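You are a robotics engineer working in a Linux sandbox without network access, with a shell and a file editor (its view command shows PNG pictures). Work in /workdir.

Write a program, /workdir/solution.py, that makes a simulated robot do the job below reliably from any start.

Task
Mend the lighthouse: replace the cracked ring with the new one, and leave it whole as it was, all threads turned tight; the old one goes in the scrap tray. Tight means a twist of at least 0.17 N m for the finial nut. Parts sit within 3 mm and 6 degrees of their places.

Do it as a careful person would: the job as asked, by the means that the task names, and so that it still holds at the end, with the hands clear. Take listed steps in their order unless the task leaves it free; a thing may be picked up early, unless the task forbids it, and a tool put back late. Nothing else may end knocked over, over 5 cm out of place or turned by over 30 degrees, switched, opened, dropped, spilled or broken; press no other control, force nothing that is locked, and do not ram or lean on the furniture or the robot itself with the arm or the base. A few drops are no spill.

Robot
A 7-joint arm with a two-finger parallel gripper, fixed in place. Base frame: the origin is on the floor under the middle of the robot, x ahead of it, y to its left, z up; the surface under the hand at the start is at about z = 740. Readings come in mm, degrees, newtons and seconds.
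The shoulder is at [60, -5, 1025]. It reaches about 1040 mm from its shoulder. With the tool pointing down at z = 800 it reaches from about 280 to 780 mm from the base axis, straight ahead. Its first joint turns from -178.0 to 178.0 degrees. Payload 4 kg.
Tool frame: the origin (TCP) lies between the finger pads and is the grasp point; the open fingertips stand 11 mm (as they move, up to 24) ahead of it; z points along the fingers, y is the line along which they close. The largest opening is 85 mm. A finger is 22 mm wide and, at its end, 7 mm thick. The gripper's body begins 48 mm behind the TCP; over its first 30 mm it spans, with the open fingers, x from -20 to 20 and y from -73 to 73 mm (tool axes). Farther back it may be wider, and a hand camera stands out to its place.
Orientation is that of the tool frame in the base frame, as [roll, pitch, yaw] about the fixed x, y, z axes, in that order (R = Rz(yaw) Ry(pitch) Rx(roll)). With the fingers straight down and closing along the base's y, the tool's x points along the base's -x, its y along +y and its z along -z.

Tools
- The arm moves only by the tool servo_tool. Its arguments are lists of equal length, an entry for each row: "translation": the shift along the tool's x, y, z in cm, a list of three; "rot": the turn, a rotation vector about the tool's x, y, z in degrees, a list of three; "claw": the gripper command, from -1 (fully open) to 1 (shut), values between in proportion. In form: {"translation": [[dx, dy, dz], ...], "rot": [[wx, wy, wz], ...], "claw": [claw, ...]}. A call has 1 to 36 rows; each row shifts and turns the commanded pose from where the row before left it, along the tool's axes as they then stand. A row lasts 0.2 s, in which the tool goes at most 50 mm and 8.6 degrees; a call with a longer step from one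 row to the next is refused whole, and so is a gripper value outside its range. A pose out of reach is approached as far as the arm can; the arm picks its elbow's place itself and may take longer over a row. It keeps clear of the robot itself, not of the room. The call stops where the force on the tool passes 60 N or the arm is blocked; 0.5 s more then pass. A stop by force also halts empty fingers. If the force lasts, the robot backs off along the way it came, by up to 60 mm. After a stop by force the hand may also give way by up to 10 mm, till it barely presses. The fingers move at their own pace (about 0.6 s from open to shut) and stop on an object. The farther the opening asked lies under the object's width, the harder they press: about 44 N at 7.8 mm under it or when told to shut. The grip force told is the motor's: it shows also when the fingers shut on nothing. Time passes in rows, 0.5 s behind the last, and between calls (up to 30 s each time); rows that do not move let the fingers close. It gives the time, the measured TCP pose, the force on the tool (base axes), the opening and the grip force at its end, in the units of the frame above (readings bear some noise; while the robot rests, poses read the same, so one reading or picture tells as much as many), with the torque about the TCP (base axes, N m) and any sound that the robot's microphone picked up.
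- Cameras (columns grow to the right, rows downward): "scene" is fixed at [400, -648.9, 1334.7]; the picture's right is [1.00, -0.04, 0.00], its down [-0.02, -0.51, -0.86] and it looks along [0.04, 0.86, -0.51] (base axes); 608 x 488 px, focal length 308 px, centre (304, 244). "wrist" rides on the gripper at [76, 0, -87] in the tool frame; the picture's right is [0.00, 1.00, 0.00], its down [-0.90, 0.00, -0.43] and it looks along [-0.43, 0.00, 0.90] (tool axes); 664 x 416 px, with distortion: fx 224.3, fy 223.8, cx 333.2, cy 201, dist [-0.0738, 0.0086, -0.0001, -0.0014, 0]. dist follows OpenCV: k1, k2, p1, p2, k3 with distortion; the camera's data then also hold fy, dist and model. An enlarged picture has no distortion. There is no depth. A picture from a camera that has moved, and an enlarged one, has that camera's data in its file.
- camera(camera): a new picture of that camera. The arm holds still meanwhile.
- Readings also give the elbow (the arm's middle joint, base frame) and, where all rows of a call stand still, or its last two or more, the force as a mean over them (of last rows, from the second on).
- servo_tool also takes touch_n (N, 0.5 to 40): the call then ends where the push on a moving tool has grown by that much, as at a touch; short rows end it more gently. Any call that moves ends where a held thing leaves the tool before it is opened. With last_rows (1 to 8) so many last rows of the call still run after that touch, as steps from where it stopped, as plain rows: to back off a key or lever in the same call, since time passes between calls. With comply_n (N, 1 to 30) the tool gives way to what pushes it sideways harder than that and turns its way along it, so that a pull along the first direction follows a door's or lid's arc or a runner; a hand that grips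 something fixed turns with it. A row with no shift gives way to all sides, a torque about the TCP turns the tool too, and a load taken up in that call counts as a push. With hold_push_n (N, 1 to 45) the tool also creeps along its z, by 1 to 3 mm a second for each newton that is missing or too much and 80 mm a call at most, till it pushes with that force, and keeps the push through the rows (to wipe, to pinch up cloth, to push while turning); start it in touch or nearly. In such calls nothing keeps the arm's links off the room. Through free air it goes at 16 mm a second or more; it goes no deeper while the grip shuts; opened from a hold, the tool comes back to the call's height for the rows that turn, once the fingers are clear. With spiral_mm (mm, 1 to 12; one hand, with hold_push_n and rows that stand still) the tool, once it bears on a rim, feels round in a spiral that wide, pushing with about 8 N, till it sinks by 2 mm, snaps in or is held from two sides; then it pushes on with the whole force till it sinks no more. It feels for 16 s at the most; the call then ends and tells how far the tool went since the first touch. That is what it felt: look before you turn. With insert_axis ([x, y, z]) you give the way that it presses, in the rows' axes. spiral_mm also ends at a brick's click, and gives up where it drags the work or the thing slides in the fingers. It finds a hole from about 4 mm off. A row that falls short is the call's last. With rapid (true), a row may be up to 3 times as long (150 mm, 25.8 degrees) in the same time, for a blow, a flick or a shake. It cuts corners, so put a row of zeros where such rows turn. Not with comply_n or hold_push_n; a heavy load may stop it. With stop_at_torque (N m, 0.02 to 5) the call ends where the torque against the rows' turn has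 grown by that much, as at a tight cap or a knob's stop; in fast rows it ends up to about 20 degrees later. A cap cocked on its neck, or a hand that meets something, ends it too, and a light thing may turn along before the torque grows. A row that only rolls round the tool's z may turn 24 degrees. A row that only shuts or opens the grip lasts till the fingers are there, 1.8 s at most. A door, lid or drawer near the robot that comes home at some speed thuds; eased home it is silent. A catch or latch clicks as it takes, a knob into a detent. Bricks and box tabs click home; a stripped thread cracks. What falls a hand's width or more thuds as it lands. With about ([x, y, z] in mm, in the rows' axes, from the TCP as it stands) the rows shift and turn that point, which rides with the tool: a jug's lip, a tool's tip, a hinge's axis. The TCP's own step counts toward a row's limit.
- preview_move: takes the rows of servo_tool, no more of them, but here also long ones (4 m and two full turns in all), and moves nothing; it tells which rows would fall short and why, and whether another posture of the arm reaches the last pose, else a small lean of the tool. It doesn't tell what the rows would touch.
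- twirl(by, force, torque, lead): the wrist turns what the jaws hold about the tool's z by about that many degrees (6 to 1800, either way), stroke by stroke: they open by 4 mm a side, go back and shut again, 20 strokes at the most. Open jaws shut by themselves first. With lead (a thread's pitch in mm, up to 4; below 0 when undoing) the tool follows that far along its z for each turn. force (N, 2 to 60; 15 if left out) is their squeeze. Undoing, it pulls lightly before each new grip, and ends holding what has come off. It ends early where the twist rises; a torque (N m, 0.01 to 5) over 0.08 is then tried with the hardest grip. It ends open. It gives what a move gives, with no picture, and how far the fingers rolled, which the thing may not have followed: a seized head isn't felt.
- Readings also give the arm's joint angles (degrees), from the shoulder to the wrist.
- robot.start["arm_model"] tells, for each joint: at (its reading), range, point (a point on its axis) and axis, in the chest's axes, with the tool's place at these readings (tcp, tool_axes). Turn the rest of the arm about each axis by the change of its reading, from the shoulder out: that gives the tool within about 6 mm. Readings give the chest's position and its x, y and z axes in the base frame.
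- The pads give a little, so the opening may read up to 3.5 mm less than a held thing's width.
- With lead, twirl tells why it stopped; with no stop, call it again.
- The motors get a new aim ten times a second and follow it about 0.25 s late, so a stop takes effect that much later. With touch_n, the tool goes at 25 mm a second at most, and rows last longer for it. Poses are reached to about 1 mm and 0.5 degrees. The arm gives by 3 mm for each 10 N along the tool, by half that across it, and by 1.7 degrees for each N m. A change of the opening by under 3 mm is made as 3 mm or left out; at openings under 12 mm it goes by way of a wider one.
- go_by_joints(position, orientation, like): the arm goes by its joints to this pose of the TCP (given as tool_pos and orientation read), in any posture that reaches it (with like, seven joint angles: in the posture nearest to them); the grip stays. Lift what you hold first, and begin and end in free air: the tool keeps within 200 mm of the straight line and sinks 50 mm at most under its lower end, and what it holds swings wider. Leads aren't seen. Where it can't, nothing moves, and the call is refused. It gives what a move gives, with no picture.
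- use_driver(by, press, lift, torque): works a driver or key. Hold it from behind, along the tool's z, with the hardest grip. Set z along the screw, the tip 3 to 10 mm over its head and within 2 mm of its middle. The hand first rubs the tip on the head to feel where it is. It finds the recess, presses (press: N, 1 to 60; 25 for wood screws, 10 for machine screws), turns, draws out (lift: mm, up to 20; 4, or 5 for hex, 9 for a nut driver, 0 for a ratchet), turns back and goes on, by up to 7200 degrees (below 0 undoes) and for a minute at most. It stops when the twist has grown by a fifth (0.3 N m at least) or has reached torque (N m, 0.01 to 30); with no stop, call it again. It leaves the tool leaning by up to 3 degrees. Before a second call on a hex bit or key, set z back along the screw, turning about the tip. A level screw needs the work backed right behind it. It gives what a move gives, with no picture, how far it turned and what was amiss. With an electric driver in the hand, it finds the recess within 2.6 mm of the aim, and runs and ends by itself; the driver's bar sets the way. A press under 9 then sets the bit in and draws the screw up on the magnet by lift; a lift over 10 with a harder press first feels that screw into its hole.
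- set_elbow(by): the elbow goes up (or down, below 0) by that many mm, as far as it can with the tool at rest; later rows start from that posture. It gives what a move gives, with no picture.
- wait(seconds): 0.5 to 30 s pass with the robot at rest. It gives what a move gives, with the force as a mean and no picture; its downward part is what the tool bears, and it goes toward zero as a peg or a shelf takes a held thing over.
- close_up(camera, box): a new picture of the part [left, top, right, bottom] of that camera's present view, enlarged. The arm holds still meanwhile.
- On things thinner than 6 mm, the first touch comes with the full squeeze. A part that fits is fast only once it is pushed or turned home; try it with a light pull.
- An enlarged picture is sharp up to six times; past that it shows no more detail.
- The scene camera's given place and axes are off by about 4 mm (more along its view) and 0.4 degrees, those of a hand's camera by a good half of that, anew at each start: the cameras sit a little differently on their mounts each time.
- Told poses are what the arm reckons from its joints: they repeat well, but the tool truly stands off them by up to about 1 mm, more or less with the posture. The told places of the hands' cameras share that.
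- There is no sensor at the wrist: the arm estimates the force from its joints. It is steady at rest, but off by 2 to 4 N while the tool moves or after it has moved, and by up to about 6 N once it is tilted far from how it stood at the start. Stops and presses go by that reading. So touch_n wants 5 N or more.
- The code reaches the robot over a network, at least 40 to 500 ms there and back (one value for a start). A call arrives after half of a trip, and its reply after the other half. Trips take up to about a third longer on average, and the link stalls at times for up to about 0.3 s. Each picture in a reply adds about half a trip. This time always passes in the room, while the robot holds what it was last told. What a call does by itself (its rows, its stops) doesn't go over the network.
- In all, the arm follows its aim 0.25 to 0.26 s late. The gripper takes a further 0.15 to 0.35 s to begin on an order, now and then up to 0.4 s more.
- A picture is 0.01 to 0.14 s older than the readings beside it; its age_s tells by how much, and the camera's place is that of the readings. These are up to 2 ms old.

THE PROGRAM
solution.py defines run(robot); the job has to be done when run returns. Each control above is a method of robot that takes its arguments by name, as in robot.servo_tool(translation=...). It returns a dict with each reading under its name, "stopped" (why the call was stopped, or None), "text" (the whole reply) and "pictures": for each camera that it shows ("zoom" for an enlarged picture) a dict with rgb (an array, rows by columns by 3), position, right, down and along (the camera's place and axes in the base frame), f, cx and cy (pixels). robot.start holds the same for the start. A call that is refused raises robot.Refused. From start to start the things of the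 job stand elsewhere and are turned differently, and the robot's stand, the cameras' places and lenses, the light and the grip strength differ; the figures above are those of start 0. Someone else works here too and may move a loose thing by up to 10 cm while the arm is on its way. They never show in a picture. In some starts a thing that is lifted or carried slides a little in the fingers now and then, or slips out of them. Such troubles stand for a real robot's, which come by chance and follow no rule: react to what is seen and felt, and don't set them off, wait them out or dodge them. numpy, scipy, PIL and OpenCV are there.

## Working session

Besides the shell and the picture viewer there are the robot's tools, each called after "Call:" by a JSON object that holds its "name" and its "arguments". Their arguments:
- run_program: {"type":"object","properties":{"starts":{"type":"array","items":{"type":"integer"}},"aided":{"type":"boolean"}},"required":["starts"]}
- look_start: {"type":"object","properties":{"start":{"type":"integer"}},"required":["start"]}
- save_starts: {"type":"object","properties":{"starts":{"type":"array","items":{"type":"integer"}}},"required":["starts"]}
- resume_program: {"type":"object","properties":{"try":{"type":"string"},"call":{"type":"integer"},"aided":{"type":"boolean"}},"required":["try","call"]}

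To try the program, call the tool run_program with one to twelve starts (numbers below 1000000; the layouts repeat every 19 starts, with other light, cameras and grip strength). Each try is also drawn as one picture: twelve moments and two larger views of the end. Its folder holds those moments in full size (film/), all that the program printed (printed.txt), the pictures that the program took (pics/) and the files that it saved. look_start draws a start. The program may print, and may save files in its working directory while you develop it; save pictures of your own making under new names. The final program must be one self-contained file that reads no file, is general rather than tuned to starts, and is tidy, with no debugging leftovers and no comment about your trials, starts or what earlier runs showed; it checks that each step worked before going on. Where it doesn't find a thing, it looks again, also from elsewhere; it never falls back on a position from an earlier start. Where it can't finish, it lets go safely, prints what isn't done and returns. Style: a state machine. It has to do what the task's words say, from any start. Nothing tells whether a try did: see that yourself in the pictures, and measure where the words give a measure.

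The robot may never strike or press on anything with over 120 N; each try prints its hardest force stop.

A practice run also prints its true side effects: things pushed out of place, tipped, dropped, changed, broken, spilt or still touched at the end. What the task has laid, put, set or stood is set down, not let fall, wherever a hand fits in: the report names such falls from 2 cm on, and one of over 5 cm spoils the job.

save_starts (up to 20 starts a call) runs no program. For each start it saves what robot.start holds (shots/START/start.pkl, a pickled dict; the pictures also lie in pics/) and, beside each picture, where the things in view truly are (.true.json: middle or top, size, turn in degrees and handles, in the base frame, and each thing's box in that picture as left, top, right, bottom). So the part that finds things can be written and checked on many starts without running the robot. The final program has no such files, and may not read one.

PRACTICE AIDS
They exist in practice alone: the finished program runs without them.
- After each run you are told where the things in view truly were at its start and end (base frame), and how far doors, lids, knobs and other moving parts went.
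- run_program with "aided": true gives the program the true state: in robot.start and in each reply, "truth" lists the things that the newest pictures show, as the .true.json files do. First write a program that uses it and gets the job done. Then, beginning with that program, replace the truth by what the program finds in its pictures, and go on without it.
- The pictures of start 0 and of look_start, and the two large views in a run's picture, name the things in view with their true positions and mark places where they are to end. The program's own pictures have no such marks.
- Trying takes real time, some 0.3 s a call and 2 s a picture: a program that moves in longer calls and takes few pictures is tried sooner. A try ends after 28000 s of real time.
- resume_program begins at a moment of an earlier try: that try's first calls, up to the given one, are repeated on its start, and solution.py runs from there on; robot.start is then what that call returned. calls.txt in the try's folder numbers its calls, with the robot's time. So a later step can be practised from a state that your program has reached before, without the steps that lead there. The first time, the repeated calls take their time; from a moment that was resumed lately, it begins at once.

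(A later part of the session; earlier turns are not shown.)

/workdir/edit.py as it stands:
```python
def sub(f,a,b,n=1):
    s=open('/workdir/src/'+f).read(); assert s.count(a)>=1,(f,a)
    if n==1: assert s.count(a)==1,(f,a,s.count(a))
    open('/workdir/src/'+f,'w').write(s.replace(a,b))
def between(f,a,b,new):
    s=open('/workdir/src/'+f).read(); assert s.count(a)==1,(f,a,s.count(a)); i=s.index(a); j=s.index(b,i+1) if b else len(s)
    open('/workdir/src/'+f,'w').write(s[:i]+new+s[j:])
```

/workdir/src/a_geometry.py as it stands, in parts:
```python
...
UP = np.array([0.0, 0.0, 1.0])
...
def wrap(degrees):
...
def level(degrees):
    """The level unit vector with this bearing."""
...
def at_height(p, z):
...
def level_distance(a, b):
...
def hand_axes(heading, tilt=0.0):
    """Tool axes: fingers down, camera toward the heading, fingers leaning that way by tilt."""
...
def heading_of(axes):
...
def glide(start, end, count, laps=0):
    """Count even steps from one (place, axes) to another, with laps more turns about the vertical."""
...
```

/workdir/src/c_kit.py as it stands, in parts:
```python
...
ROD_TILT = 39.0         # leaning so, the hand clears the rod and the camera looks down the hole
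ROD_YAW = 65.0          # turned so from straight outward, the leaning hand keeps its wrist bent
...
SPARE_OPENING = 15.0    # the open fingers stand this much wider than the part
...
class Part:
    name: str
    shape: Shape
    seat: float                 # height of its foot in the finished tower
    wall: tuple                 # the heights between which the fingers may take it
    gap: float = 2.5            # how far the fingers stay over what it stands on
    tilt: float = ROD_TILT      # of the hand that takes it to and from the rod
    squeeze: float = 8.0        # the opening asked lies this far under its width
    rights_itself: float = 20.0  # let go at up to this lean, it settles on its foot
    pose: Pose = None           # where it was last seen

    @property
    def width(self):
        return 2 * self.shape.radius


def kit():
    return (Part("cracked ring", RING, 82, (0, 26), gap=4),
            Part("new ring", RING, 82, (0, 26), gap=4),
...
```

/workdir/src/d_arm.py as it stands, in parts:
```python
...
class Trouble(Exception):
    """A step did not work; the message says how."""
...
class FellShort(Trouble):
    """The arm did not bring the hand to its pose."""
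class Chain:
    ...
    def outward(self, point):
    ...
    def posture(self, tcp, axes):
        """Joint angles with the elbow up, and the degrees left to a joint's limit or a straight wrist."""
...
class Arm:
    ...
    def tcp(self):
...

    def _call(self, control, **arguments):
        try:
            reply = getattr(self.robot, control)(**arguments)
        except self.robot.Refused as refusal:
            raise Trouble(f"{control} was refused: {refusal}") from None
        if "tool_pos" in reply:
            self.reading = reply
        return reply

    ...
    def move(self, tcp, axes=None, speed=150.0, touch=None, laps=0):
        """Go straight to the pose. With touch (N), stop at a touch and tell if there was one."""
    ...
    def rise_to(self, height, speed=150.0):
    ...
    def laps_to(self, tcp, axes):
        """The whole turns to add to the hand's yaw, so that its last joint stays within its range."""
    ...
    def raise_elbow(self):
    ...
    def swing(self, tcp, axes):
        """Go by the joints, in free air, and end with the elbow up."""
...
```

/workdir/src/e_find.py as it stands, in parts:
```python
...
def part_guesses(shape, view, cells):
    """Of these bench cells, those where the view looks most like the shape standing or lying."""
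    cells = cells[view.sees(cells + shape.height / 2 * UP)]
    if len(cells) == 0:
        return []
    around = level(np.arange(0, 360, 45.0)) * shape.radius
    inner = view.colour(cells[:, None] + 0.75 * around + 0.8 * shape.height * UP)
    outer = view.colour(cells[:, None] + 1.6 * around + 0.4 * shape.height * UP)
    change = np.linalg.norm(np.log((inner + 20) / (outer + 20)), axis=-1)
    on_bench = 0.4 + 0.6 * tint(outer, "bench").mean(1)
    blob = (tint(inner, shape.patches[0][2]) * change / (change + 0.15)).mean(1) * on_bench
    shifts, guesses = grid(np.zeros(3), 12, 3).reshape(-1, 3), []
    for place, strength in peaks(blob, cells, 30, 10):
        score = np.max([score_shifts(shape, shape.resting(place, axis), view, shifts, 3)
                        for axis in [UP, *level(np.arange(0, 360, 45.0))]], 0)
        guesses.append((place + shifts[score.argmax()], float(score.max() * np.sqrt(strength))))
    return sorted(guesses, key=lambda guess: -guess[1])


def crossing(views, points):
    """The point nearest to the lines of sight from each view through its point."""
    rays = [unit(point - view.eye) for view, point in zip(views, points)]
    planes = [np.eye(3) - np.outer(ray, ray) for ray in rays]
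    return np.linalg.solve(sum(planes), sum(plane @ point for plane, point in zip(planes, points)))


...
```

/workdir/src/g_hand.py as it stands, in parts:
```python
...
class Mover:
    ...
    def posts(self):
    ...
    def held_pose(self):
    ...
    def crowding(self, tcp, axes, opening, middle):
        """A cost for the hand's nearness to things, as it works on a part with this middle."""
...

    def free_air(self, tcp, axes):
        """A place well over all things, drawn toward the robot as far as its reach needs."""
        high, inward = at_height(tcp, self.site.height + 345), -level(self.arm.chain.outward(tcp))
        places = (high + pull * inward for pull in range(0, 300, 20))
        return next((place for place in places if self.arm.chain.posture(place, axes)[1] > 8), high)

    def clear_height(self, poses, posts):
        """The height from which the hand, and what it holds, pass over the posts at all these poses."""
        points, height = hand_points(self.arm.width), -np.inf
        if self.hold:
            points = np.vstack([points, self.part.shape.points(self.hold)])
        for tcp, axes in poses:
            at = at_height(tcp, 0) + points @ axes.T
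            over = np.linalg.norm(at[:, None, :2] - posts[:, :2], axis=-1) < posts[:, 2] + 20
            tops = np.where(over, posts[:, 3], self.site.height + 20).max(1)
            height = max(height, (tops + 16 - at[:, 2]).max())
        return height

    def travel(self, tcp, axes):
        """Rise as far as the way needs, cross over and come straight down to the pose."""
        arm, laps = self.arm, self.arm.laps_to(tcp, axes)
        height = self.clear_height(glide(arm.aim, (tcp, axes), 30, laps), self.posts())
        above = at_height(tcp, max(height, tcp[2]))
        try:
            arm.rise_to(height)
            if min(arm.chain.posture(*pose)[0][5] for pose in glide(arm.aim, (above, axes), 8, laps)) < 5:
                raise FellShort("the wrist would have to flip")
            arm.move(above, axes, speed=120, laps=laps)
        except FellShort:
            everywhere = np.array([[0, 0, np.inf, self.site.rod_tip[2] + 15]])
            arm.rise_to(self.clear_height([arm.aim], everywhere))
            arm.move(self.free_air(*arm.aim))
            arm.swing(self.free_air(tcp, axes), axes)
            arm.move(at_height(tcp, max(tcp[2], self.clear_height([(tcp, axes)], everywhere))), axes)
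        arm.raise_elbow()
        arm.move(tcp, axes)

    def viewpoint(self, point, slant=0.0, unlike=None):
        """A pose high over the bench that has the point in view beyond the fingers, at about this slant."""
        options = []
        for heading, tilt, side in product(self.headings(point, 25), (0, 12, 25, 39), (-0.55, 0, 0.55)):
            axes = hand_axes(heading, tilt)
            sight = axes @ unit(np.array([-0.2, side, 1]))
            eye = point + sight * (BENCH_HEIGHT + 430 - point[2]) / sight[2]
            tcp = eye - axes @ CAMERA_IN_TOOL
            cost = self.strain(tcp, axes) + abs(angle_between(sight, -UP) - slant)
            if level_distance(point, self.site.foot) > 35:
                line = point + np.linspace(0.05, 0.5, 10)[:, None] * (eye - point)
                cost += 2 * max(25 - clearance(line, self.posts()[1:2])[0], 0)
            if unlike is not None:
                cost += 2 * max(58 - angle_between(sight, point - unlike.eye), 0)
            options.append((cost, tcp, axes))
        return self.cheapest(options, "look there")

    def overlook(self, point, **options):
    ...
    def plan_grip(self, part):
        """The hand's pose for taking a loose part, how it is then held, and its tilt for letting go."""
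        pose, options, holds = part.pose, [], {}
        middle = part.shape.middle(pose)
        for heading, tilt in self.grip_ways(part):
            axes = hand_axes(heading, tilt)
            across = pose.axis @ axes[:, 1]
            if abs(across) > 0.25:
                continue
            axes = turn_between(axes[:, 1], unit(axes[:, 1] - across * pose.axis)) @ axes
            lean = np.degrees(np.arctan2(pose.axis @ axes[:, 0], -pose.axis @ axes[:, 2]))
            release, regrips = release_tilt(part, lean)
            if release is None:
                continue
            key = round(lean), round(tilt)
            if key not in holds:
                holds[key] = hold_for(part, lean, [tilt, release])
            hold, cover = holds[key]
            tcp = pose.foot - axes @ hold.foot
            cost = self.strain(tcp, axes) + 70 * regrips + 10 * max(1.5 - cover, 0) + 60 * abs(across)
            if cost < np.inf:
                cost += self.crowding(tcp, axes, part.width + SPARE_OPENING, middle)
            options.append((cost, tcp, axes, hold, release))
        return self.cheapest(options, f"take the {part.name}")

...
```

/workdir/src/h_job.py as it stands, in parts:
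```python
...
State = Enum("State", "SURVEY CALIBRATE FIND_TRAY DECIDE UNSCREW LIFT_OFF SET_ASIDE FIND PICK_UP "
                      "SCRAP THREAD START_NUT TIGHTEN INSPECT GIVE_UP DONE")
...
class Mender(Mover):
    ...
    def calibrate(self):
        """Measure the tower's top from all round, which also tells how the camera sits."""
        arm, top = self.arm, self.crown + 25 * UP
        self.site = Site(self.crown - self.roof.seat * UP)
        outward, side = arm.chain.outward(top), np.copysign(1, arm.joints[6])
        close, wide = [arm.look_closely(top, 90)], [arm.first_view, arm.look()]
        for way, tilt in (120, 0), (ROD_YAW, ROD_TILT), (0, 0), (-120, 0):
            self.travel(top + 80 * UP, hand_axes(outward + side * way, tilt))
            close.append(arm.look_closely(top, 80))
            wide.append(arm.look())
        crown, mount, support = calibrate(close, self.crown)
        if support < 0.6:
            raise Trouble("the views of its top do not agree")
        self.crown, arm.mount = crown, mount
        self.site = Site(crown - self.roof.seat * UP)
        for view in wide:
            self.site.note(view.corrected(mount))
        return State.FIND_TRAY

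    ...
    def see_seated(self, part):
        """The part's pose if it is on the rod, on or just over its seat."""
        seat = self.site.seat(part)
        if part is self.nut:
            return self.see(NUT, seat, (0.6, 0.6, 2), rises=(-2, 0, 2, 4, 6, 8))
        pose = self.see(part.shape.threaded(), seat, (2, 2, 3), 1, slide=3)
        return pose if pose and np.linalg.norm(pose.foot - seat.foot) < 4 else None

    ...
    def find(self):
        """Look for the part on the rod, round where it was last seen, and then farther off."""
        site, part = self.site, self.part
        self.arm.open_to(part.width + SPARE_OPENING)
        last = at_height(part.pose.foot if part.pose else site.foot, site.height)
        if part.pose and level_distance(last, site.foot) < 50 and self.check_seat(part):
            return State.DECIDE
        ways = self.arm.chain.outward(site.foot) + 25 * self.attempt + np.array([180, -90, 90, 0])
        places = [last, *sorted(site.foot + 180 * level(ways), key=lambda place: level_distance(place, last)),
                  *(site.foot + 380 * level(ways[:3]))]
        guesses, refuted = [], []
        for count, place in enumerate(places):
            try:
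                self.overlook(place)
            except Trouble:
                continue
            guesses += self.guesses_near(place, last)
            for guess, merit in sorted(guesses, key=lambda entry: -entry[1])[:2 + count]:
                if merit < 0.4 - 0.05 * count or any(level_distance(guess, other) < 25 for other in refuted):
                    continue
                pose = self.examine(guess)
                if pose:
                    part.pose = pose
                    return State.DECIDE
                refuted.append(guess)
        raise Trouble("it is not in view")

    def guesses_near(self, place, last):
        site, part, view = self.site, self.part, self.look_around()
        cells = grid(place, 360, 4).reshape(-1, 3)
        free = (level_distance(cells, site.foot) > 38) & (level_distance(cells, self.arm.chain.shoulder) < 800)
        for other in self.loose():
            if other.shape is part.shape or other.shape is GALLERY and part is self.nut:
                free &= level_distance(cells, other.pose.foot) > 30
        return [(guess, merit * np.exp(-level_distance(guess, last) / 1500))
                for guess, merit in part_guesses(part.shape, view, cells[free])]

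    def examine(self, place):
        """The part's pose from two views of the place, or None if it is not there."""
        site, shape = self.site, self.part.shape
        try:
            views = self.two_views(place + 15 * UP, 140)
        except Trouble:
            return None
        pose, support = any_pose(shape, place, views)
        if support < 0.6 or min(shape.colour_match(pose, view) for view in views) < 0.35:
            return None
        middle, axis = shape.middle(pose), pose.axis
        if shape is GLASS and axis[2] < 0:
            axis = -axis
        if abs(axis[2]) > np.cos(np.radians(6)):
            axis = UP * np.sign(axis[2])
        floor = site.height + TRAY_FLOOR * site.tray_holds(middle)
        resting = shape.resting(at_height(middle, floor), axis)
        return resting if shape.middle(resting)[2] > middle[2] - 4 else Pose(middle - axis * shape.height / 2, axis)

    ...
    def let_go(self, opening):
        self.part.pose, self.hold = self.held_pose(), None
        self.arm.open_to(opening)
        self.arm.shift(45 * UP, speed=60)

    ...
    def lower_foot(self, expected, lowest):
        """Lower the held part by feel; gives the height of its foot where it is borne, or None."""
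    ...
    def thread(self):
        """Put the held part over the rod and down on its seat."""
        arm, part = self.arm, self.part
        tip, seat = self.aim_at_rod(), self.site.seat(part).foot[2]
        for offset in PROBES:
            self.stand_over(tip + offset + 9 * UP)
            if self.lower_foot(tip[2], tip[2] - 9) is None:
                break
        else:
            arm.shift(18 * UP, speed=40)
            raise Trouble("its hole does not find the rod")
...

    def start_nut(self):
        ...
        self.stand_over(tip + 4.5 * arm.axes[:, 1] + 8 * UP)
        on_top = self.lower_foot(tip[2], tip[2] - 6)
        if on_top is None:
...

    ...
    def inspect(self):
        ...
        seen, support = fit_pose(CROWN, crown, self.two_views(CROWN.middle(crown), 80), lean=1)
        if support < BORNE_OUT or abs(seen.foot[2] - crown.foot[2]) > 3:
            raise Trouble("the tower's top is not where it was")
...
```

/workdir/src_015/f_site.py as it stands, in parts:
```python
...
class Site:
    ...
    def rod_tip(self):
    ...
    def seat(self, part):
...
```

```bash
cd /workdir && cp -r src src_016 && python - <<'E'
from edit import *
# 1 twisted posture
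sub('d_arm.py','''    def _call(self, control''','''    @property
    def twisted(self):
        """Whether the arm is rolled over, so that straight moves would run it into a joint's limit."""
        joints = self.joints
        return (joints[1] < 0 and abs(joints[2]) > 45) or abs(joints[4]) > 100

    def _call(self, control''')
between('g_hand.py','    def free_air(','    def clear_height(','''    def free_air(self, tcp, axes):
        """A place well over all things, drawn toward the robot as far as its reach needs."""
        high, inward = at_height(tcp, max(tcp[2], self.site.height + 345)), -level(self.arm.chain.outward(tcp))
        places = (high + pull * inward for pull in range(0, 300, 20))
        return next((place for place in places if self.arm.chain.posture(place, axes)[1] > 8), high)

''')
between('g_hand.py','    def travel(','    def viewpoint(','''    def travel(self, tcp, axes):
        """Rise as far as the way needs, cross over and come straight down to the pose."""
        arm, laps = self.arm, self.arm.laps_to(tcp, axes)
        height = self.clear_height(glide(arm.aim, (tcp, axes), 30, laps), self.posts())
        above = at_height(tcp, max(height, tcp[2]))
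        try:
            arm.rise_to(height)
            wrist = min(arm.chain.posture(*pose)[0][5] for pose in glide(arm.aim, (above, axes), 8, laps))
            if arm.twisted or wrist < 5:
                raise FellShort("there is no straight way")
            arm.move(above, axes, speed=120, laps=laps)
        except FellShort:
            self.swing_over(tcp, axes)
        arm.raise_elbow()
        arm.move(tcp, axes)

    def swing_over(self, tcp, axes):
        """Get over the pose by way of free air, where the arm can change its posture."""
        arm, everywhere = self.arm, np.array([[0, 0, np.inf, self.site.rod_tip[2] + 15]])
        height = self.clear_height([arm.aim], everywhere)
        try:
            arm.rise_to(height)
            arm.move(self.free_air(*arm.aim))
        except FellShort:
            if arm.tcp[2] < height + 15:
                raise
        arm.swing(self.free_air(tcp, axes), axes)
        arm.move(at_height(tcp, max(tcp[2], self.clear_height([(tcp, axes)], everywhere))), axes)

''')
# 2,3,4
sub('h_job.py','''        return pose if pose and np.linalg.norm(pose.foot - seat.foot) < 4 else None''',
'''        seated = pose and level_distance(pose.foot, seat.foot) < 3.5 and abs(pose.foot[2] - seat.foot[2]) < 8
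        return pose if seated else None''')
sub('h_job.py','abs(seen.foot[2] - crown.foot[2]) > 3:','abs(seen.foot[2] - crown.foot[2]) > 6:')
sub('h_job.py','on_top = self.lower_foot(tip[2], tip[2] - 6)','on_top = self.lower_foot(tip[2], tip[2] - 10)')
sub('h_job.py','tip[2] - 9) is None','tip[2] - 10) is None')
# 5 find
between('h_job.py','        guesses, refuted = [], []','    def guesses_near(','''        guesses, refuted = [], []
        for place in places:
            try:
                self.overlook(place)
            except Trouble:
                continue
            guesses += self.guesses_near(place, last)
            for _ in range(1 + len(refuted) // 2 % 2):
                guesses = [entry for entry in guesses if all(level_distance(entry[0], p) > 25 for p in refuted)]
                if guesses:
                    refuted.append(favourite(guesses))
                    pose = self.examine(refuted[-1])
                    if pose:
                        part.pose = pose
                        return State.DECIDE
        raise Trouble("it is not in view")

''')
sub('h_job.py','''            for _ in range(1 + len(refuted) // 2 % 2):
                guesses = [entry for entry in guesses if all(level_distance(entry[0], p) > 25 for p in refuted)]
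                if guesses:
                    refuted.append(favourite(guesses))
                    pose = self.examine(refuted[-1])
                    if pose:
                        part.pose = pose
                        return State.DECIDE
''','''            guesses = [entry for entry in guesses if all(level_distance(entry[0], p) > 25 for p in refuted)]
            if not guesses:
                continue
            pose = self.examine(favourite(guesses))
            if pose:
                part.pose = pose
                return State.DECIDE
            refuted.append(favourite(guesses))
''')
sub('h_job.py','/ 1500))','/ 800))')
sub('h_job.py','if support < 0.6 or min(shape','if support < 0.62 or min(shape')
sub('e_find.py','''    return sorted(guesses, key=lambda guess: -guess[1])

''','''    return sorted(guesses, key=lambda guess: -guess[1])


def favourite(guesses):
    """The guessed place that has the most merit, together with the guesses next to it."""
    return max((place for place, _ in guesses),
               key=lambda place: sum(merit for other, merit in guesses if level_distance(other, place) < 15))

''')
# 6 calibration
sub('h_job.py','''        for way, tilt in (120, 0), (ROD_YAW, ROD_TILT), (0, 0), (-120, 0):
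            self.travel(top + 80 * UP, hand_axes(outward + side * way, tilt))
''','''        for way, tilt, aside in (120, 0, 0), (ROD_YAW, ROD_TILT, 0), (0, 0, 110), (0, 0, -110), (-120, 0, 0):
            axes = hand_axes(outward + side * way, tilt)
            self.travel(top + 80 * UP + aside * axes[:, 1], axes)
''')
# 7 heading
sub('c_kit.py','''    pose: Pose = None           # where it was last seen
''','''    pose: Pose = None           # where it was last seen
    heading: float = None       # of the hand that let go of it; taken so again, it keeps its turn
''')
sub('g_hand.py','''            if cost < np.inf:
                cost += self.crowding(tcp, axes, part.width + SPARE_OPENING, middle)
''','''            if part.heading is not None:
                cost += min(2 * abs(wrap(heading - part.heading)), 35)
            if cost < np.inf:
                cost += self.crowding(tcp, axes, part.width + SPARE_OPENING, middle)
''')
sub('h_job.py','''        self.part.pose, self.hold = self.held_pose(), None
''','''        self.part.pose, self.part.heading, self.hold = self.held_pose(), heading_of(self.arm.axes), None
''')
E
./build.sh dev; cat > /tmp/x.py <<'E'
E
grep -n "def part_guesses" -A22 src/e_find.py | tail -8
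```

```text
1808 solution.py
79-        guesses.append((place + shifts[score.argmax()], float(score.max() * np.sqrt(strength))))
80-    return sorted(guesses, key=lambda guess: -guess[1])
81-
82-
83-def favourite(guesses):
84-    """The guessed place that has the most merit, together with the guesses next to it."""
85-    return max((place for place, _ in guesses),
86-               key=lambda place: sum(merit for other, merit in guesses if level_distance(other, place) < 15))
```

Call:
{"name": "run_program", "arguments": {"starts": [5,7,9,11,12,14,16,18,105,110,120,8], "aided": true}}

```text
start 5: the program ran to its end; ended at 958 s after 397 calls; force stops 0; side effects: none; picture: runs/017_start5/film.png
truly, at the start (base frame, mm): tower foot middle [600.0, 216.0, 783.0], turned -90.0 degrees; wide band middle [600.0, 216.0, 809.0], turned -90.0 degrees; ring middle [726.0, 5.0, 753.0], turned -50.0 degrees; narrow band middle [600.0, 216.0, 861.0], turned -90.0 degrees; lamp gallery middle [600.0, 216.0, 889.0], turned -90.0 degrees; lantern glass middle [600.0, 216.0, 897.0], turned -90.0 degrees; lantern roof middle [600.0, 216.0, 920.0], turned -90.0 degrees; finial nut middle [600.0, 216.0, 942.0], turned -90.0 degrees; cracked ring middle [600.0, 216.0, 835.0], turned -90.0 degrees; scrap tray top [684.0, 383.0, 744.0], turned -79.0 degrees
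truly, at the end (base frame, mm): tower foot middle [601.0, 217.0, 783.0], turned -90.0 degrees; wide band middle [601.0, 217.0, 809.0], turned -90.0 degrees; ring middle [601.0, 217.0, 835.0], turned 117.0 degrees; narrow band middle [601.0, 216.0, 861.0], turned -90.0 degrees; lamp gallery middle [600.0, 217.0, 889.0], turned -90.0 degrees; lantern glass middle [601.0, 216.0, 897.0], turned -90.0 degrees; lantern roof middle [600.0, 216.0, 920.0], turned -91.0 degrees; finial nut middle [600.0, 217.0, 942.0], turned -19.0 degrees; cracked ring middle [684.0, 383.0, 757.0], turned 155.0 degrees; scrap tray top [684.0, 383.0, 744.0], turned -79.0 degrees; scrap tray middle [684.0, 383.0, 751.0], turned -79.0 degrees; rock base middle [601.0, 201.0, 839.0], turned -90.0 degrees
The new ring is in, the nut is tight, and the cracked ring is in the scrap tray.
END t=957.5 calls 397

start 7: the program ran to its end; ended at 988 s after 395 calls; force stops 0; side effects: none; picture: runs/017_start7/film.png
truly, at the start (base frame, mm): tower foot middle [600.0, 216.0, 783.0], turned -90.0 degrees; wide band middle [600.0, 216.0, 809.0], turned -90.0 degrees; ring middle [531.0, -41.0, 753.0], turned 117.0 degrees; narrow band middle [600.0, 216.0, 861.0], turned -90.0 degrees; lamp gallery middle [600.0, 216.0, 889.0], turned -90.0 degrees; lantern glass middle [600.0, 216.0, 897.0], turned -90.0 degrees; lantern roof middle [600.0, 216.0, 920.0], turned -90.0 degrees; finial nut middle [600.0, 216.0, 942.0], turned -90.0 degrees; cracked ring middle [600.0, 216.0, 835.0], turned -90.0 degrees; scrap tray top [617.0, 415.0, 744.0], turned -109.0 degrees; rock base middle [600.0, 200.0, 839.0], turned -90.0 degrees
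truly, at the end (base frame, mm): tower foot middle [601.0, 217.0, 783.0], turned -90.0 degrees; wide band middle [601.0, 217.0, 809.0], turned -90.0 degrees; ring middle [600.0, 216.0, 835.0], turned 129.0 degrees; narrow band middle [600.0, 217.0, 861.0], turned -89.0 degrees; lamp gallery middle [600.0, 217.0, 889.0], turned -90.0 degrees; lantern glass middle [600.0, 217.0, 897.0], turned -91.0 degrees; lantern roof middle [599.0, 217.0, 920.0], turned -92.0 degrees; finial nut middle [600.0, 217.0, 942.0], turned -19.0 degrees; cracked ring middle [615.0, 418.0, 757.0], turned -60.0 degrees; scrap tray top [617.0, 415.0, 744.0], turned -109.0 degrees; scrap tray middle [617.0, 415.0, 751.0], turned -109.0 degrees; rock base middle [600.0, 201.0, 839.0], turned -90.0 degrees
The new ring is in, the nut is tight, and the cracked ring is in the scrap tray.
END t=986.6 calls 395

start 9: the program ran to its end; ended at 962 s after 389 calls; force stops 0; side effects: none; picture: runs/017_start9/film.png
truly, at the start (base frame, mm): tower foot middle [550.0, 166.0, 783.0], turned -90.0 degrees; wide band middle [550.0, 166.0, 809.0], turned -90.0 degrees; ring middle [408.0, 79.0, 753.0], turned 42.0 degrees; narrow band middle [550.0, 166.0, 861.0], turned -90.0 degrees; lamp gallery middle [550.0, 166.0, 889.0], turned -90.0 degrees; lantern glass middle [550.0, 166.0, 897.0], turned -90.0 degrees; lantern roof middle [550.0, 166.0, 920.0], turned -90.0 degrees; finial nut middle [550.0, 166.0, 942.0], turned -90.0 degrees; cracked ring middle [550.0, 166.0, 835.0], turned -90.0 degrees; scrap tray top [616.0, 362.0, 744.0], turned -106.0 degrees
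truly, at the end (base frame, mm): tower foot middle [550.0, 167.0, 783.0], turned -90.0 degrees; wide band middle [549.0, 167.0, 809.0], turned -90.0 degrees; ring middle [550.0, 166.0, 835.0], turned -7.0 degrees; narrow band middle [550.0, 166.0, 861.0], turned -85.0 degrees; lamp gallery middle [551.0, 167.0, 889.0], turned -88.0 degrees; lantern glass middle [550.0, 167.0, 897.0], turned -88.0 degrees; lantern roof middle [551.0, 166.0, 920.0], turned -84.0 degrees; finial nut middle [550.0, 167.0, 942.0], turned -27.0 degrees; cracked ring middle [617.0, 362.0, 757.0], turned -60.0 degrees; scrap tray top [616.0, 362.0, 744.0], turned -106.0 degrees; scrap tray middle [616.0, 362.0, 751.0], turned -106.0 degrees; rock base middle [550.0, 151.0, 839.0], turned -90.0 degrees
The new ring is in, the nut is tight, and the cracked ring is in the scrap tray.
END t=961.4 calls 389

start 11: the program ran to its end; ended at 1001 s after 422 calls; force stops 0; side effects: none; picture: runs/017_start11/film.png
truly, at the start (base frame, mm): tower foot middle [550.0, 166.0, 783.0], turned -90.0 degrees; wide band middle [550.0, 166.0, 809.0], turned -90.0 degrees; ring middle [631.0, -45.0, 753.0], turned 168.0 degrees; narrow band middle [550.0, 166.0, 861.0], turned -90.0 degrees; lamp gallery middle [550.0, 166.0, 889.0], turned -90.0 degrees; lantern glass middle [550.0, 166.0, 897.0], turned -90.0 degrees; lantern roof middle [550.0, 166.0, 920.0], turned -90.0 degrees; finial nut middle [550.0, 166.0, 942.0], turned -90.0 degrees; cracked ring middle [550.0, 166.0, 835.0], turned -90.0 degrees; scrap tray top [605.0, 376.0, 744.0], turned -63.0 degrees; rock base middle [550.0, 150.0, 839.0], turned -90.0 degrees
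truly, at the end (base frame, mm): tower foot middle [550.0, 167.0, 783.0], turned -90.0 degrees; wide band middle [551.0, 167.0, 809.0], turned -90.0 degrees; ring middle [550.0, 167.0, 835.0], turned -167.0 degrees; narrow band middle [550.0, 167.0, 861.0], turned -90.0 degrees; lamp gallery middle [551.0, 168.0, 889.0], turned -90.0 degrees; lantern glass middle [550.0, 168.0, 897.0], turned -90.0 degrees; lantern roof middle [550.0, 167.0, 920.0], turned -90.0 degrees; finial nut middle [550.0, 167.0, 942.0], turned -25.0 degrees; cracked ring middle [606.0, 377.0, 757.0], turned -100.0 degrees; scrap tray top [605.0, 376.0, 744.0], turned -63.0 degrees; scrap tray middle [605.0, 376.0, 751.0], turned -63.0 degrees; rock base middle [550.0, 151.0, 839.0], turned -90.0 degrees
pick_up, new ring: it is no longer where it was
The new ring is in, the nut is tight, and the cracked ring is in the scrap tray.
END t=1000.4 calls 422

start 12: the program ran to its end; ended at 1007 s after 456 calls; force stops 0; side effects: none; picture: runs/017_start12/film.png
truly, at the start (base frame, mm): tower foot middle [550.0, 216.0, 783.0], turned -90.0 degrees; wide band middle [550.0, 216.0, 809.0], turned -90.0 degrees; ring middle [635.0, -28.0, 753.0], turned -122.0 degrees; narrow band middle [550.0, 216.0, 861.0], turned -90.0 degrees; lamp gallery middle [550.0, 216.0, 889.0], turned -90.0 degrees; lantern glass middle [550.0, 216.0, 897.0], turned -90.0 degrees; lantern roof middle [550.0, 216.0, 920.0], turned -90.0 degrees; finial nut middle [550.0, 216.0, 942.0], turned -90.0 degrees; cracked ring middle [550.0, 216.0, 835.0], turned -90.0 degrees; scrap tray top [616.0, 408.0, 744.0], turned -93.0 degrees
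truly, at the end (base frame, mm): tower foot middle [550.0, 216.0, 783.0], turned -90.0 degrees; wide band middle [551.0, 216.0, 809.0], turned -90.0 degrees; ring middle [550.0, 217.0, 835.0], turned 60.0 degrees; narrow band middle [550.0, 216.0, 861.0], turned -90.0 degrees; lamp gallery middle [551.0, 217.0, 889.0], turned -90.0 degrees; lantern glass middle [551.0, 217.0, 897.0], turned -90.0 degrees; lantern roof middle [551.0, 216.0, 920.0], turned -91.0 degrees; finial nut middle [550.0, 217.0, 942.0], turned -18.0 degrees; cracked ring middle [618.0, 409.0, 757.0], turned 136.0 degrees; scrap tray top [616.0, 408.0, 744.0], turned -93.0 degrees; scrap tray middle [616.0, 408.0, 751.0], turned -93.0 degrees; rock base middle [550.0, 201.0, 839.0], turned -90.0 degrees
pick_up, new ring: the fingers did not close on it
The new ring is in, the nut is tight, and the cracked ring is in the scrap tray.
END t=1006.6 calls 456

start 14: the program ran to its end; ended at 988 s after 387 calls; force stops 0; side effects: none; picture: runs/017_start14/film.png
truly, at the start (base frame, mm): tower foot middle [550.0, 216.0, 783.0], turned -90.0 degrees; wide band middle [550.0, 216.0, 809.0], turned -90.0 degrees; ring middle [411.0, 38.0, 753.0], turned 80.0 degrees; narrow band middle [550.0, 216.0, 861.0], turned -90.0 degrees; lamp gallery middle [550.0, 216.0, 889.0], turned -90.0 degrees; lantern glass middle [550.0, 216.0, 897.0], turned -90.0 degrees; lantern roof middle [550.0, 216.0, 920.0], turned -90.0 degrees; finial nut middle [550.0, 216.0, 942.0], turned -90.0 degrees; cracked ring middle [550.0, 216.0, 835.0], turned -90.0 degrees; scrap tray top [472.0, 425.0, 744.0], turned -86.0 degrees
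truly, at the end (base frame, mm): tower foot middle [549.0, 217.0, 783.0], turned -89.0 degrees; wide band middle [549.0, 217.0, 809.0], turned -89.0 degrees; ring middle [549.0, 217.0, 835.0], turned 62.0 degrees; narrow band middle [549.0, 216.0, 861.0], turned -90.0 degrees; lamp gallery middle [549.0, 218.0, 889.0], turned -89.0 degrees; lantern glass middle [549.0, 217.0, 897.0], turned -90.0 degrees; lantern roof middle [550.0, 217.0, 920.0], turned -89.0 degrees; finial nut middle [549.0, 217.0, 942.0], turned -22.0 degrees; cracked ring middle [473.0, 423.0, 757.0], turned -43.0 degrees; scrap tray top [472.0, 425.0, 744.0], turned -86.0 degrees; scrap tray middle [472.0, 425.0, 751.0], turned -86.0 degrees; rock base middle [549.0, 201.0, 839.0], turned -89.0 degrees
The new ring is in, the nut is tight, and the cracked ring is in the scrap tray.
END t=986.2 calls 387

start 16: the program ran to its end; ended at 1042 s after 394 calls; force stops 0; side effects: none; picture: runs/017_start16/film.png
truly, at the start (base frame, mm): tower foot middle [550.0, 216.0, 783.0], turned -90.0 degrees; wide band middle [550.0, 216.0, 809.0], turned -90.0 degrees; ring middle [503.0, -21.0, 753.0], turned 55.0 degrees; narrow band middle [550.0, 216.0, 861.0], turned -90.0 degrees; lamp gallery middle [550.0, 216.0, 889.0], turned -90.0 degrees; lantern glass middle [550.0, 216.0, 897.0], turned -90.0 degrees; lantern roof middle [550.0, 216.0, 920.0], turned -90.0 degrees; finial nut middle [550.0, 216.0, 942.0], turned -90.0 degrees; cracked ring middle [550.0, 216.0, 835.0], turned -90.0 degrees; scrap tray top [608.0, 411.0, 744.0], turned -86.0 degrees
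truly, at the end (base frame, mm): tower foot middle [550.0, 217.0, 783.0], turned -90.0 degrees; wide band middle [550.0, 217.0, 809.0], turned -90.0 degrees; ring middle [549.0, 216.0, 835.0], turned -133.0 degrees; narrow band middle [549.0, 217.0, 861.0], turned -90.0 degrees; lamp gallery middle [550.0, 217.0, 889.0], turned -82.0 degrees; lantern glass middle [550.0, 217.0, 897.0], turned -81.0 degrees; lantern roof middle [549.0, 216.0, 920.0], turned -85.0 degrees; finial nut middle [550.0, 217.0, 942.0], turned -17.0 degrees; cracked ring middle [608.0, 409.0, 757.0], turned 149.0 degrees; scrap tray top [608.0, 411.0, 744.0], turned -86.0 degrees; scrap tray middle [608.0, 411.0, 751.0], turned -86.0 degrees; rock base middle [550.0, 201.0, 839.0], turned -90.0 degrees
The new ring is in, the nut is tight, and the cracked ring is in the scrap tray.
END t=1039.7 calls 394

start 18: the program ran to its end; ended at 1001 s after 408 calls; force stops 0; side effects: none; picture: runs/017_start18/film.png
truly, at the start (base frame, mm): tower foot middle [550.0, 266.0, 783.0], turned -90.0 degrees; wide band middle [550.0, 266.0, 809.0], turned -90.0 degrees; ring middle [551.0, 44.0, 753.0], turned -40.0 degrees; narrow band middle [550.0, 266.0, 861.0], turned -90.0 degrees; lamp gallery middle [550.0, 266.0, 889.0], turned -90.0 degrees; lantern glass middle [550.0, 266.0, 897.0], turned -90.0 degrees; lantern roof middle [550.0, 266.0, 920.0], turned -90.0 degrees; finial nut middle [550.0, 266.0, 942.0], turned -90.0 degrees; cracked ring middle [550.0, 266.0, 835.0], turned -90.0 degrees; scrap tray top [597.0, 437.0, 744.0], turned -90.0 degrees; rock base middle [550.0, 250.0, 839.0], turned -90.0 degrees
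truly, at the end (base frame, mm): tower foot middle [550.0, 267.0, 783.0], turned -90.0 degrees; wide band middle [551.0, 267.0, 809.0], turned -90.0 degrees; ring middle [550.0, 266.0, 835.0], turned 108.0 degrees; narrow band middle [551.0, 268.0, 861.0], turned -91.0 degrees; lamp gallery middle [550.0, 268.0, 889.0], turned -90.0 degrees; lantern glass middle [550.0, 268.0, 897.0], turned -90.0 degrees; lantern roof middle [551.0, 267.0, 920.0], turned -90.0 degrees; finial nut middle [550.0, 267.0, 942.0], turned -38.0 degrees; cracked ring middle [599.0, 438.0, 757.0], turned 135.0 degrees; scrap tray top [597.0, 437.0, 744.0], turned -90.0 degrees; scrap tray middle [597.0, 437.0, 751.0], turned -90.0 degrees; rock base middle [550.0, 251.0, 839.0], turned -90.0 degrees
The new ring is in, the nut is tight, and the cracked ring is in the scrap tray.
END t=999.4 calls 408

start 105: the program ran to its end; ended at 976 s after 411 calls; force stops 0; side effects: none; picture: runs/017_start105/film.png
truly, at the start (base frame, mm): tower foot middle [600.0, 116.0, 783.0], turned -90.0 degrees; wide band middle [600.0, 116.0, 809.0], turned -90.0 degrees; ring middle [544.0, -140.0, 753.0], turned -92.0 degrees; narrow band middle [600.0, 116.0, 861.0], turned -90.0 degrees; lamp gallery middle [600.0, 116.0, 889.0], turned -90.0 degrees; lantern glass middle [600.0, 116.0, 897.0], turned -90.0 degrees; lantern roof middle [600.0, 116.0, 920.0], turned -90.0 degrees; finial nut middle [600.0, 116.0, 942.0], turned -90.0 degrees; cracked ring middle [600.0, 116.0, 835.0], turned -90.0 degrees; scrap tray top [534.0, 301.0, 744.0], turned -94.0 degrees
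truly, at the end (base frame, mm): tower foot middle [599.0, 117.0, 783.0], turned -90.0 degrees; wide band middle [599.0, 117.0, 809.0], turned -90.0 degrees; ring middle [599.0, 116.0, 835.0], turned -78.0 degrees; narrow band middle [599.0, 116.0, 861.0], turned -90.0 degrees; lamp gallery middle [600.0, 118.0, 889.0], turned -90.0 degrees; lantern glass middle [600.0, 118.0, 897.0], turned -90.0 degrees; lantern roof middle [600.0, 117.0, 920.0], turned -90.0 degrees; finial nut middle [599.0, 117.0, 942.0], turned -28.0 degrees; cracked ring middle [534.0, 300.0, 757.0], turned -35.0 degrees; scrap tray top [534.0, 301.0, 744.0], turned -94.0 degrees; scrap tray middle [534.0, 301.0, 751.0], turned -94.0 degrees; rock base middle [599.0, 101.0, 839.0], turned -90.0 degrees
The new ring is in, the nut is tight, and the cracked ring is in the scrap tray.
END t=974.7 calls 411

start 110: the program ran to its end; ended at 964 s after 404 calls; force stops 0; side effects: none; picture: runs/017_start110/film.png
truly, at the start (base frame, mm): tower foot middle [550.0, 166.0, 783.0], turned -90.0 degrees; wide band middle [550.0, 166.0, 809.0], turned -90.0 degrees; ring middle [690.0, 46.0, 753.0], turned -9.0 degrees; narrow band middle [550.0, 166.0, 861.0], turned -90.0 degrees; lamp gallery middle [550.0, 166.0, 889.0], turned -90.0 degrees; lantern glass middle [550.0, 166.0, 897.0], turned -90.0 degrees; lantern roof middle [550.0, 166.0, 920.0], turned -90.0 degrees; finial nut middle [550.0, 166.0, 942.0], turned -90.0 degrees; cracked ring middle [550.0, 166.0, 835.0], turned -90.0 degrees; scrap tray top [566.0, 397.0, 744.0], turned -90.0 degrees
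truly, at the end (base frame, mm): tower foot middle [550.0, 167.0, 783.0], turned -90.0 degrees; wide band middle [550.0, 167.0, 809.0], turned -90.0 degrees; ring middle [551.0, 167.0, 835.0], turned 11.0 degrees; narrow band middle [550.0, 168.0, 861.0], turned -84.0 degrees; lamp gallery middle [550.0, 167.0, 889.0], turned -90.0 degrees; lantern glass middle [551.0, 167.0, 897.0], turned -90.0 degrees; lantern roof middle [550.0, 166.0, 920.0], turned -89.0 degrees; finial nut middle [550.0, 167.0, 942.0], turned -20.0 degrees; cracked ring middle [568.0, 398.0, 757.0], turned -45.0 degrees; scrap tray top [566.0, 397.0, 744.0], turned -90.0 degrees; scrap tray middle [566.0, 397.0, 751.0], turned -90.0 degrees; rock base middle [550.0, 151.0, 839.0], turned -90.0 degrees
The new ring is in, the nut is tight, and the cracked ring is in the scrap tray.
END t=963.0 calls 404

start 120: the program ran to its end; ended at 692 s after 325 calls; force stops 0; side effects: none; picture: runs/017_start120/film.png
truly, at the start (base frame, mm): tower foot middle [600.0, 166.0, 783.0], turned -90.0 degrees; wide band middle [600.0, 166.0, 809.0], turned -90.0 degrees; ring middle [533.0, -41.0, 753.0], turned -139.0 degrees; narrow band middle [600.0, 166.0, 861.0], turned -90.0 degrees; lamp gallery middle [600.0, 166.0, 889.0], turned -90.0 degrees; lantern glass middle [600.0, 166.0, 897.0], turned -90.0 degrees; lantern roof middle [600.0, 166.0, 920.0], turned -90.0 degrees; finial nut middle [600.0, 166.0, 942.0], turned -90.0 degrees; cracked ring middle [600.0, 166.0, 835.0], turned -90.0 degrees; scrap tray top [489.0, 339.0, 744.0], turned -86.0 degrees; rock base middle [600.0, 150.0, 839.0], turned -90.0 degrees; scrap tray middle [489.0, 339.0, 751.0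], turned -86.0 degrees
truly, at the end (base frame, mm): tower foot middle [600.0, 166.0, 783.0], turned -90.0 degrees; wide band middle [600.0, 166.0, 809.0], turned -90.0 degrees; ring middle [601.0, 166.0, 835.0], turned -142.0 degrees; narrow band middle [600.0, 166.0, 861.0], turned -90.0 degrees; lamp gallery middle [427.0, -31.0, 755.0], turned -73.0 degrees; lantern glass middle [426.0, -31.0, 763.0], turned -74.0 degrees; lantern roof middle [446.0, 74.0, 750.0], turned -61.0 degrees; finial nut middle [445.0, 167.0, 752.0], turned -6.0 degrees; cracked ring middle [491.0, 341.0, 757.0], turned -34.0 degrees; scrap tray top [489.0, 339.0, 744.0], turned -86.0 degrees; rock base middle [600.0, 150.0, 839.0], turned -90.0 degrees
thread, lamp gallery: it does not show in the fingers
thread, lamp gallery: it does not show in the fingers
thread, lamp gallery: it does not show in the fingers
thread, lamp gallery: it does not show in the fingers
thread, lamp gallery: it does not show in the fingers
Not done: the lamp gallery is not on the tower; the lantern glass is not on the tower; the lantern roof is not on the tower; the finial nut is not on END t=692.2 calls 325

start 8: the program ran to its end; ended at 1111 s after 426 calls; force stops 0; side effects: none; picture: runs/017_start8/film.png
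truly, at the start (base frame, mm): tower foot middle [266.0, -550.0, 783.0], turned 180.0 degrees; wide band middle [266.0, -550.0, 809.0], turned 180.0 degrees; ring middle [58.0, -608.0, 753.0], turned 178.0 degrees; narrow band middle [266.0, -550.0, 861.0], turned 180.0 degrees; lamp gallery middle [266.0, -550.0, 889.0], turned 180.0 degrees; lantern glass middle [266.0, -550.0, 897.0], turned 180.0 degrees; lantern roof middle [266.0, -550.0, 920.0], turned 180.0 degrees; cracked ring middle [266.0, -550.0, 835.0], turned 180.0 degrees; scrap tray top [449.0, -557.0, 744.0], turned -171.0 degrees
truly, at the end (base frame, mm): tower foot middle [267.0, -551.0, 783.0], turned -180.0 degrees; wide band middle [267.0, -551.0, 809.0], turned -180.0 degrees; ring middle [266.0, -550.0, 835.0], turned -46.0 degrees; narrow band middle [267.0, -551.0, 861.0], turned -179.0 degrees; lamp gallery middle [267.0, -550.0, 889.0], turned -173.0 degrees; lantern glass middle [268.0, -550.0, 897.0], turned -174.0 degrees; lantern roof middle [267.0, -550.0, 920.0], turned -177.0 degrees; finial nut middle [267.0, -550.0, 942.0], turned -22.0 degrees; cracked ring middle [448.0, -559.0, 757.0], turned 59.0 degrees; scrap tray top [449.0, -557.0, 744.0], turned -171.0 degrees; scrap tray middle [449.0, -557.0, 751.0], turned -171.0 degrees; rock base middle [251.0, -550.0, 839.0], turned -180.0 degrees
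set_aside, finial nut: it slipped out of the fingers
The new ring is in, the nut is tight, and the cracked ring is in the scrap tray.
END t=1108.4 calls 426
```

```bash
cd /workdir && awk '/^== /{p=($0 ~ /lamp gallery/)} p' runs/017_start120/log.txt | grep -v set_elbow | cut -c1-180 | head -50; grep -h "see lamp gallery" runs/01[67]_*/log.txt | awk '{print $7,$9}' | sort -k2 | head -12 | tr '\n' ';'
```

```text
== [113] t=379.5 lift_off lamp gallery  stack 4
   [118] see lamp gallery ok sup 0.99 col 1.00 foot [600.53 166.84 875.11] moved [0.1  0.38 1.45] err [0.5 0.9 1.6] lean 0.1/0
== [124] t=397.9 set_aside lamp gallery  stack 2
   plan set the lamp gallery down cost 4 (array([639.59, -32.42, 764.51]), 'heading 78 tilt 39')
      [128] servo_tool t=406.7 tcp [639.5, -29.4, 765.0] w 57.2 F [-1.5, 0.8, 3.4]: stopped in row 13: the force on the tool changed by as much as was ask
   [131] see lamp gallery ok sup 0.85 col 0.99 foot [640.95 -24.86 739.65] moved [0.59 0.63 0.  ] err [1.  1.1 0.2] lean 0.0/0
== [243] t=580.9 pick_up lamp gallery  stack 2
   plan take the lamp gallery cost 4 (array([640.05, -29.16, 764.4 ]), 'heading 78 tilt 39')
   [247] see lamp gallery ok sup 0.91 col 0.94 foot [640.9  -24.9  739.66] moved [-0.05 -0.03  0.  ] err [0.9 1.1 0.2] lean 0.0/0
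== [253] t=596.9 thread lamp gallery  stack 2
   [257] see lamp gallery NO sup 0.95 col 0.12 foot [596.1  114.06 957.07] moved [0.41 0.44 1.3 ] err [0.1 1.  1.6] lean 0.3/0
thread, lamp gallery: it does not show in the fingers
== [257] t=602.0 thread lamp gallery  stack 2
   [260] see lamp gallery NO sup 0.95 col 0.11 foot [596.11 114.07 957.11] moved [0.41 0.44 1.34] err [0.1 1.  1.6] lean 0.3/0
thread, lamp gallery: it does not show in the fingers
== [260] t=604.1 set_aside lamp gallery  stack 2
   plan set the lamp gallery down cost 28 (array([425.88, -32.6 , 763.9 ]), 'heading 96 tilt 39')
      [264] servo_tool t=613.4 tcp [428.1, -34.9, 763.9] w 57.2 F [-1.8, -0.8, 2.4]: stopped in row 12: the force on the tool changed by as much as was ask
   [267] see lamp gallery ok sup 0.84 col 0.38 foot [428.   -30.47 739.65] moved [0.35 0.34 0.  ] err [1.  0.5 0.2] lean 0.0/0
== [268] t=616.4 pick_up lamp gallery  stack 2
   plan take the lamp gallery cost 22 (array([428.47, -34.83, 764.4 ]), 'heading 96 tilt 39')
   [272] see lamp gallery ok sup 0.89 col 0.43 foot [427.84 -30.72 739.66] moved [-0.16 -0.25  0.  ] err [0.8 0.3 0.2] lean 0.0/0
== [282] t=633.3 thread lamp gallery  stack 2
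   [286] see lamp gallery NO sup 0.94 col 0.05 foot [596.15 114.68 957.72] moved [0.47 0.41 0.79] err [1.1 0.7 1.2] lean 0.2/0
thread, lamp gallery: it does not show in the fingers
== [286] t=638.9 thread lamp gallery  stack 2
   [289] see lamp gallery NO sup 0.93 col 0.07 foot [596.13 114.67 957.73] moved [0.46 0.4  0.79] err [1.1 0.7 1.2] lean 0.2/0
thread, lamp gallery: it does not show in the fingers
== [289] t=641.0 set_aside lamp gallery  stack 2
   plan set the lamp gallery down cost 11 (array([602.04,  -2.8 , 764.92]), 'heading 111 tilt 39')
      [293] servo_tool t=650.1 tcp [604.0, -4.6, 765.2] w 56.8 F [-1.4, 0.4, 2.3]: stopped in row 13: the force on the tool changed by as much as was ask
   [296] see lamp gallery ok sup 0.88 col 0.94 foot [603.01  -1.28 739.65] moved [ 0.64 -0.96  0.  ] err [0.  0.7 0.2] lean 0.0/0
== [297] t=652.9 pick_up lamp gallery  stack 2
   plan take the lamp gallery cost 7 (array([604.54,  -5.4 , 764.4 ]), 'heading 110 tilt 39')
   [301] see lamp gallery ok sup 0.86 col 0.97 foot [603.05  -1.31 739.66] moved [ 0.03 -0.03  0.  ] err [0.  0.7 0.2] lean 0.0/0
== [311] t=670.0 thread lamp gallery  stack 2
   [315] see lamp gallery NO sup 0.95 col 0.15 foot [595.98 113.92 957.27] moved [ 0.21 -0.52  1.42] err [1.  0.9 0.8] lean 0.0/0
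thread, lamp gallery: it does not show in the fingers
== [315] t=674.5 give_up lamp gallery  stack 2
   plan set the lamp gallery down cost 28 (array([425.94, -33.08, 764.51]), 'heading 96 tilt 39')
      [319] servo_tool t=683.8 tcp [427.7, -34.9, 764.4] w 56.8 F [0.1, 0.6, 3.6]: stopped in row 12: the force on the tool changed by as much as was ask
   [322] see lamp gallery ok sup 0.84 col 0.39 foot [427.25 -30.66 739.65] moved [ 0.07 -0.32  0.  ] err [0.2 0.3 0.2] lean 0.0/0
Not done: the lamp gallery is not on the tower; the lantern glass is not on the tower; the lantern roof is not on the tower; the finial nut is not on the tower; the nut is not know
END t=692.2 calls 325
0.94 0.05;0.93 0.07;0.95 0.11;0.95 0.12;0.95 0.15;0.84 0.38;0.84 0.39;0.88 0.42;0.89 0.43;0.90 0.44;0.89 0.47;0.90 0.54;
```

```bash
cd /workdir && for s in 11 12; do awk '/^== /{p=($0 ~ /(pick_up|find) new/)} p' runs/017_start$s/log.txt | grep -v set_elbow | cut -c1-190; echo; done
```

```text
== [36] t=41.2 find new ring  stack 6
   [40] part_guesses [([630.0, -47.0], 0.79), ([731.0, 55.0], 0.44), ([497.0, 149.0], 0.29), ([506.0, 195.0], 0.26)]
   [47] any_pose sup 0.85 col [1.0, 1.0] foot [630.91 -46.37 740.33] axis [ 0. -0.  1.] err [-0.  -1.4  0.3] lean 0.2/0 34.1s
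== [177] t=472.8 pick_up new ring  stack 0
   plan take the new ring cost 13 (array([629.48, -52.16, 767.77]), 'heading 76 tilt 39')
   [181] see new ring NO sup 0.00 col 0.21 foot [637.27 -34.27 740.28] moved [ 6.32 12.13  0.  ] err [-15.7 -35.3   0.3] lean 0.0/0
pick_up, new ring: it is no longer where it was
== [181] t=480.9 find new ring  stack 0
   [185] part_guesses [([654.0, 2.0], 0.78), ([715.0, -225.0], 0.31), ([721.0, -27.0], 0.29), ([724.0, -53.0], 0.29)]
   [192] any_pose sup 0.87 col [1.0, 0.99] foot [652.93   0.   740.68] axis [-0.  0.  1.] err [-0.1 -1.   0.7] lean 0.3/0 6.3s
== [192] t=497.1 pick_up new ring  stack 0
   plan take the new ring cost 9 (array([649.93,  -5.12, 767.77]), 'heading 60 tilt 39')
   [196] see new ring ok sup 0.79 col 1.00 foot [652.92   0.63 740.28] moved [0.05 0.59 0.  ] err [-0.1 -0.4  0.3] lean 0.0/0

== [35] t=37.9 find new ring  stack 6
   [39] part_guesses [([636.0, -29.0], 0.81), ([767.0, -30.0], 0.32), ([742.0, 95.0], 0.29), ([500.0, 209.0], 0.24)]
   [46] any_pose sup 0.90 col [1.0, 0.99] foot [637.4  -28.93 738.82] axis [-0.01 -0.    1.  ] err [ 2.3 -1.  -1.2] lean 0.4/0 30.3s
== [185] t=464.9 pick_up new ring  stack 0
   plan take the new ring cost 15 (array([638.65, -23.16, 767.39]), 'heading 257 tilt 39')
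   [189] see new ring ok sup 0.75 col 1.00 foot [636.71 -29.09 739.9 ] moved [-0.6  -0.14  0.  ] err [ 7.7  7.9 -0.1] lean 0.0/0
pick_up, new ring: the fingers did not close on it
== [195] t=481.7 find new ring  stack 0
   [200] part_guesses [([593.0, -86.0], 0.79), ([432.0, 43.0], 0.28), ([747.0, -13.0], 0.28), ([753.0, -133.0], 0.25)]
   [206] any_pose sup 0.92 col [0.99, 1.0] foot [593.53 -87.85 739.45] axis [-0.01 -0.    1.  ] err [ 2.4 -0.9 -0.5] lean 0.5/0 6.8s
== [206] t=496.9 pick_up new ring  stack 0
   plan take the new ring cost 17 (array([594.41, -82.04, 767.39]), 'heading 260 tilt 39')
   [211] see new ring ok sup 0.96 col 1.00 foot [592.12 -88.14 739.9 ] moved [-1.3  -0.24  0.  ] err [ 1.1 -1.1 -0.1] lean 0.0/0
```

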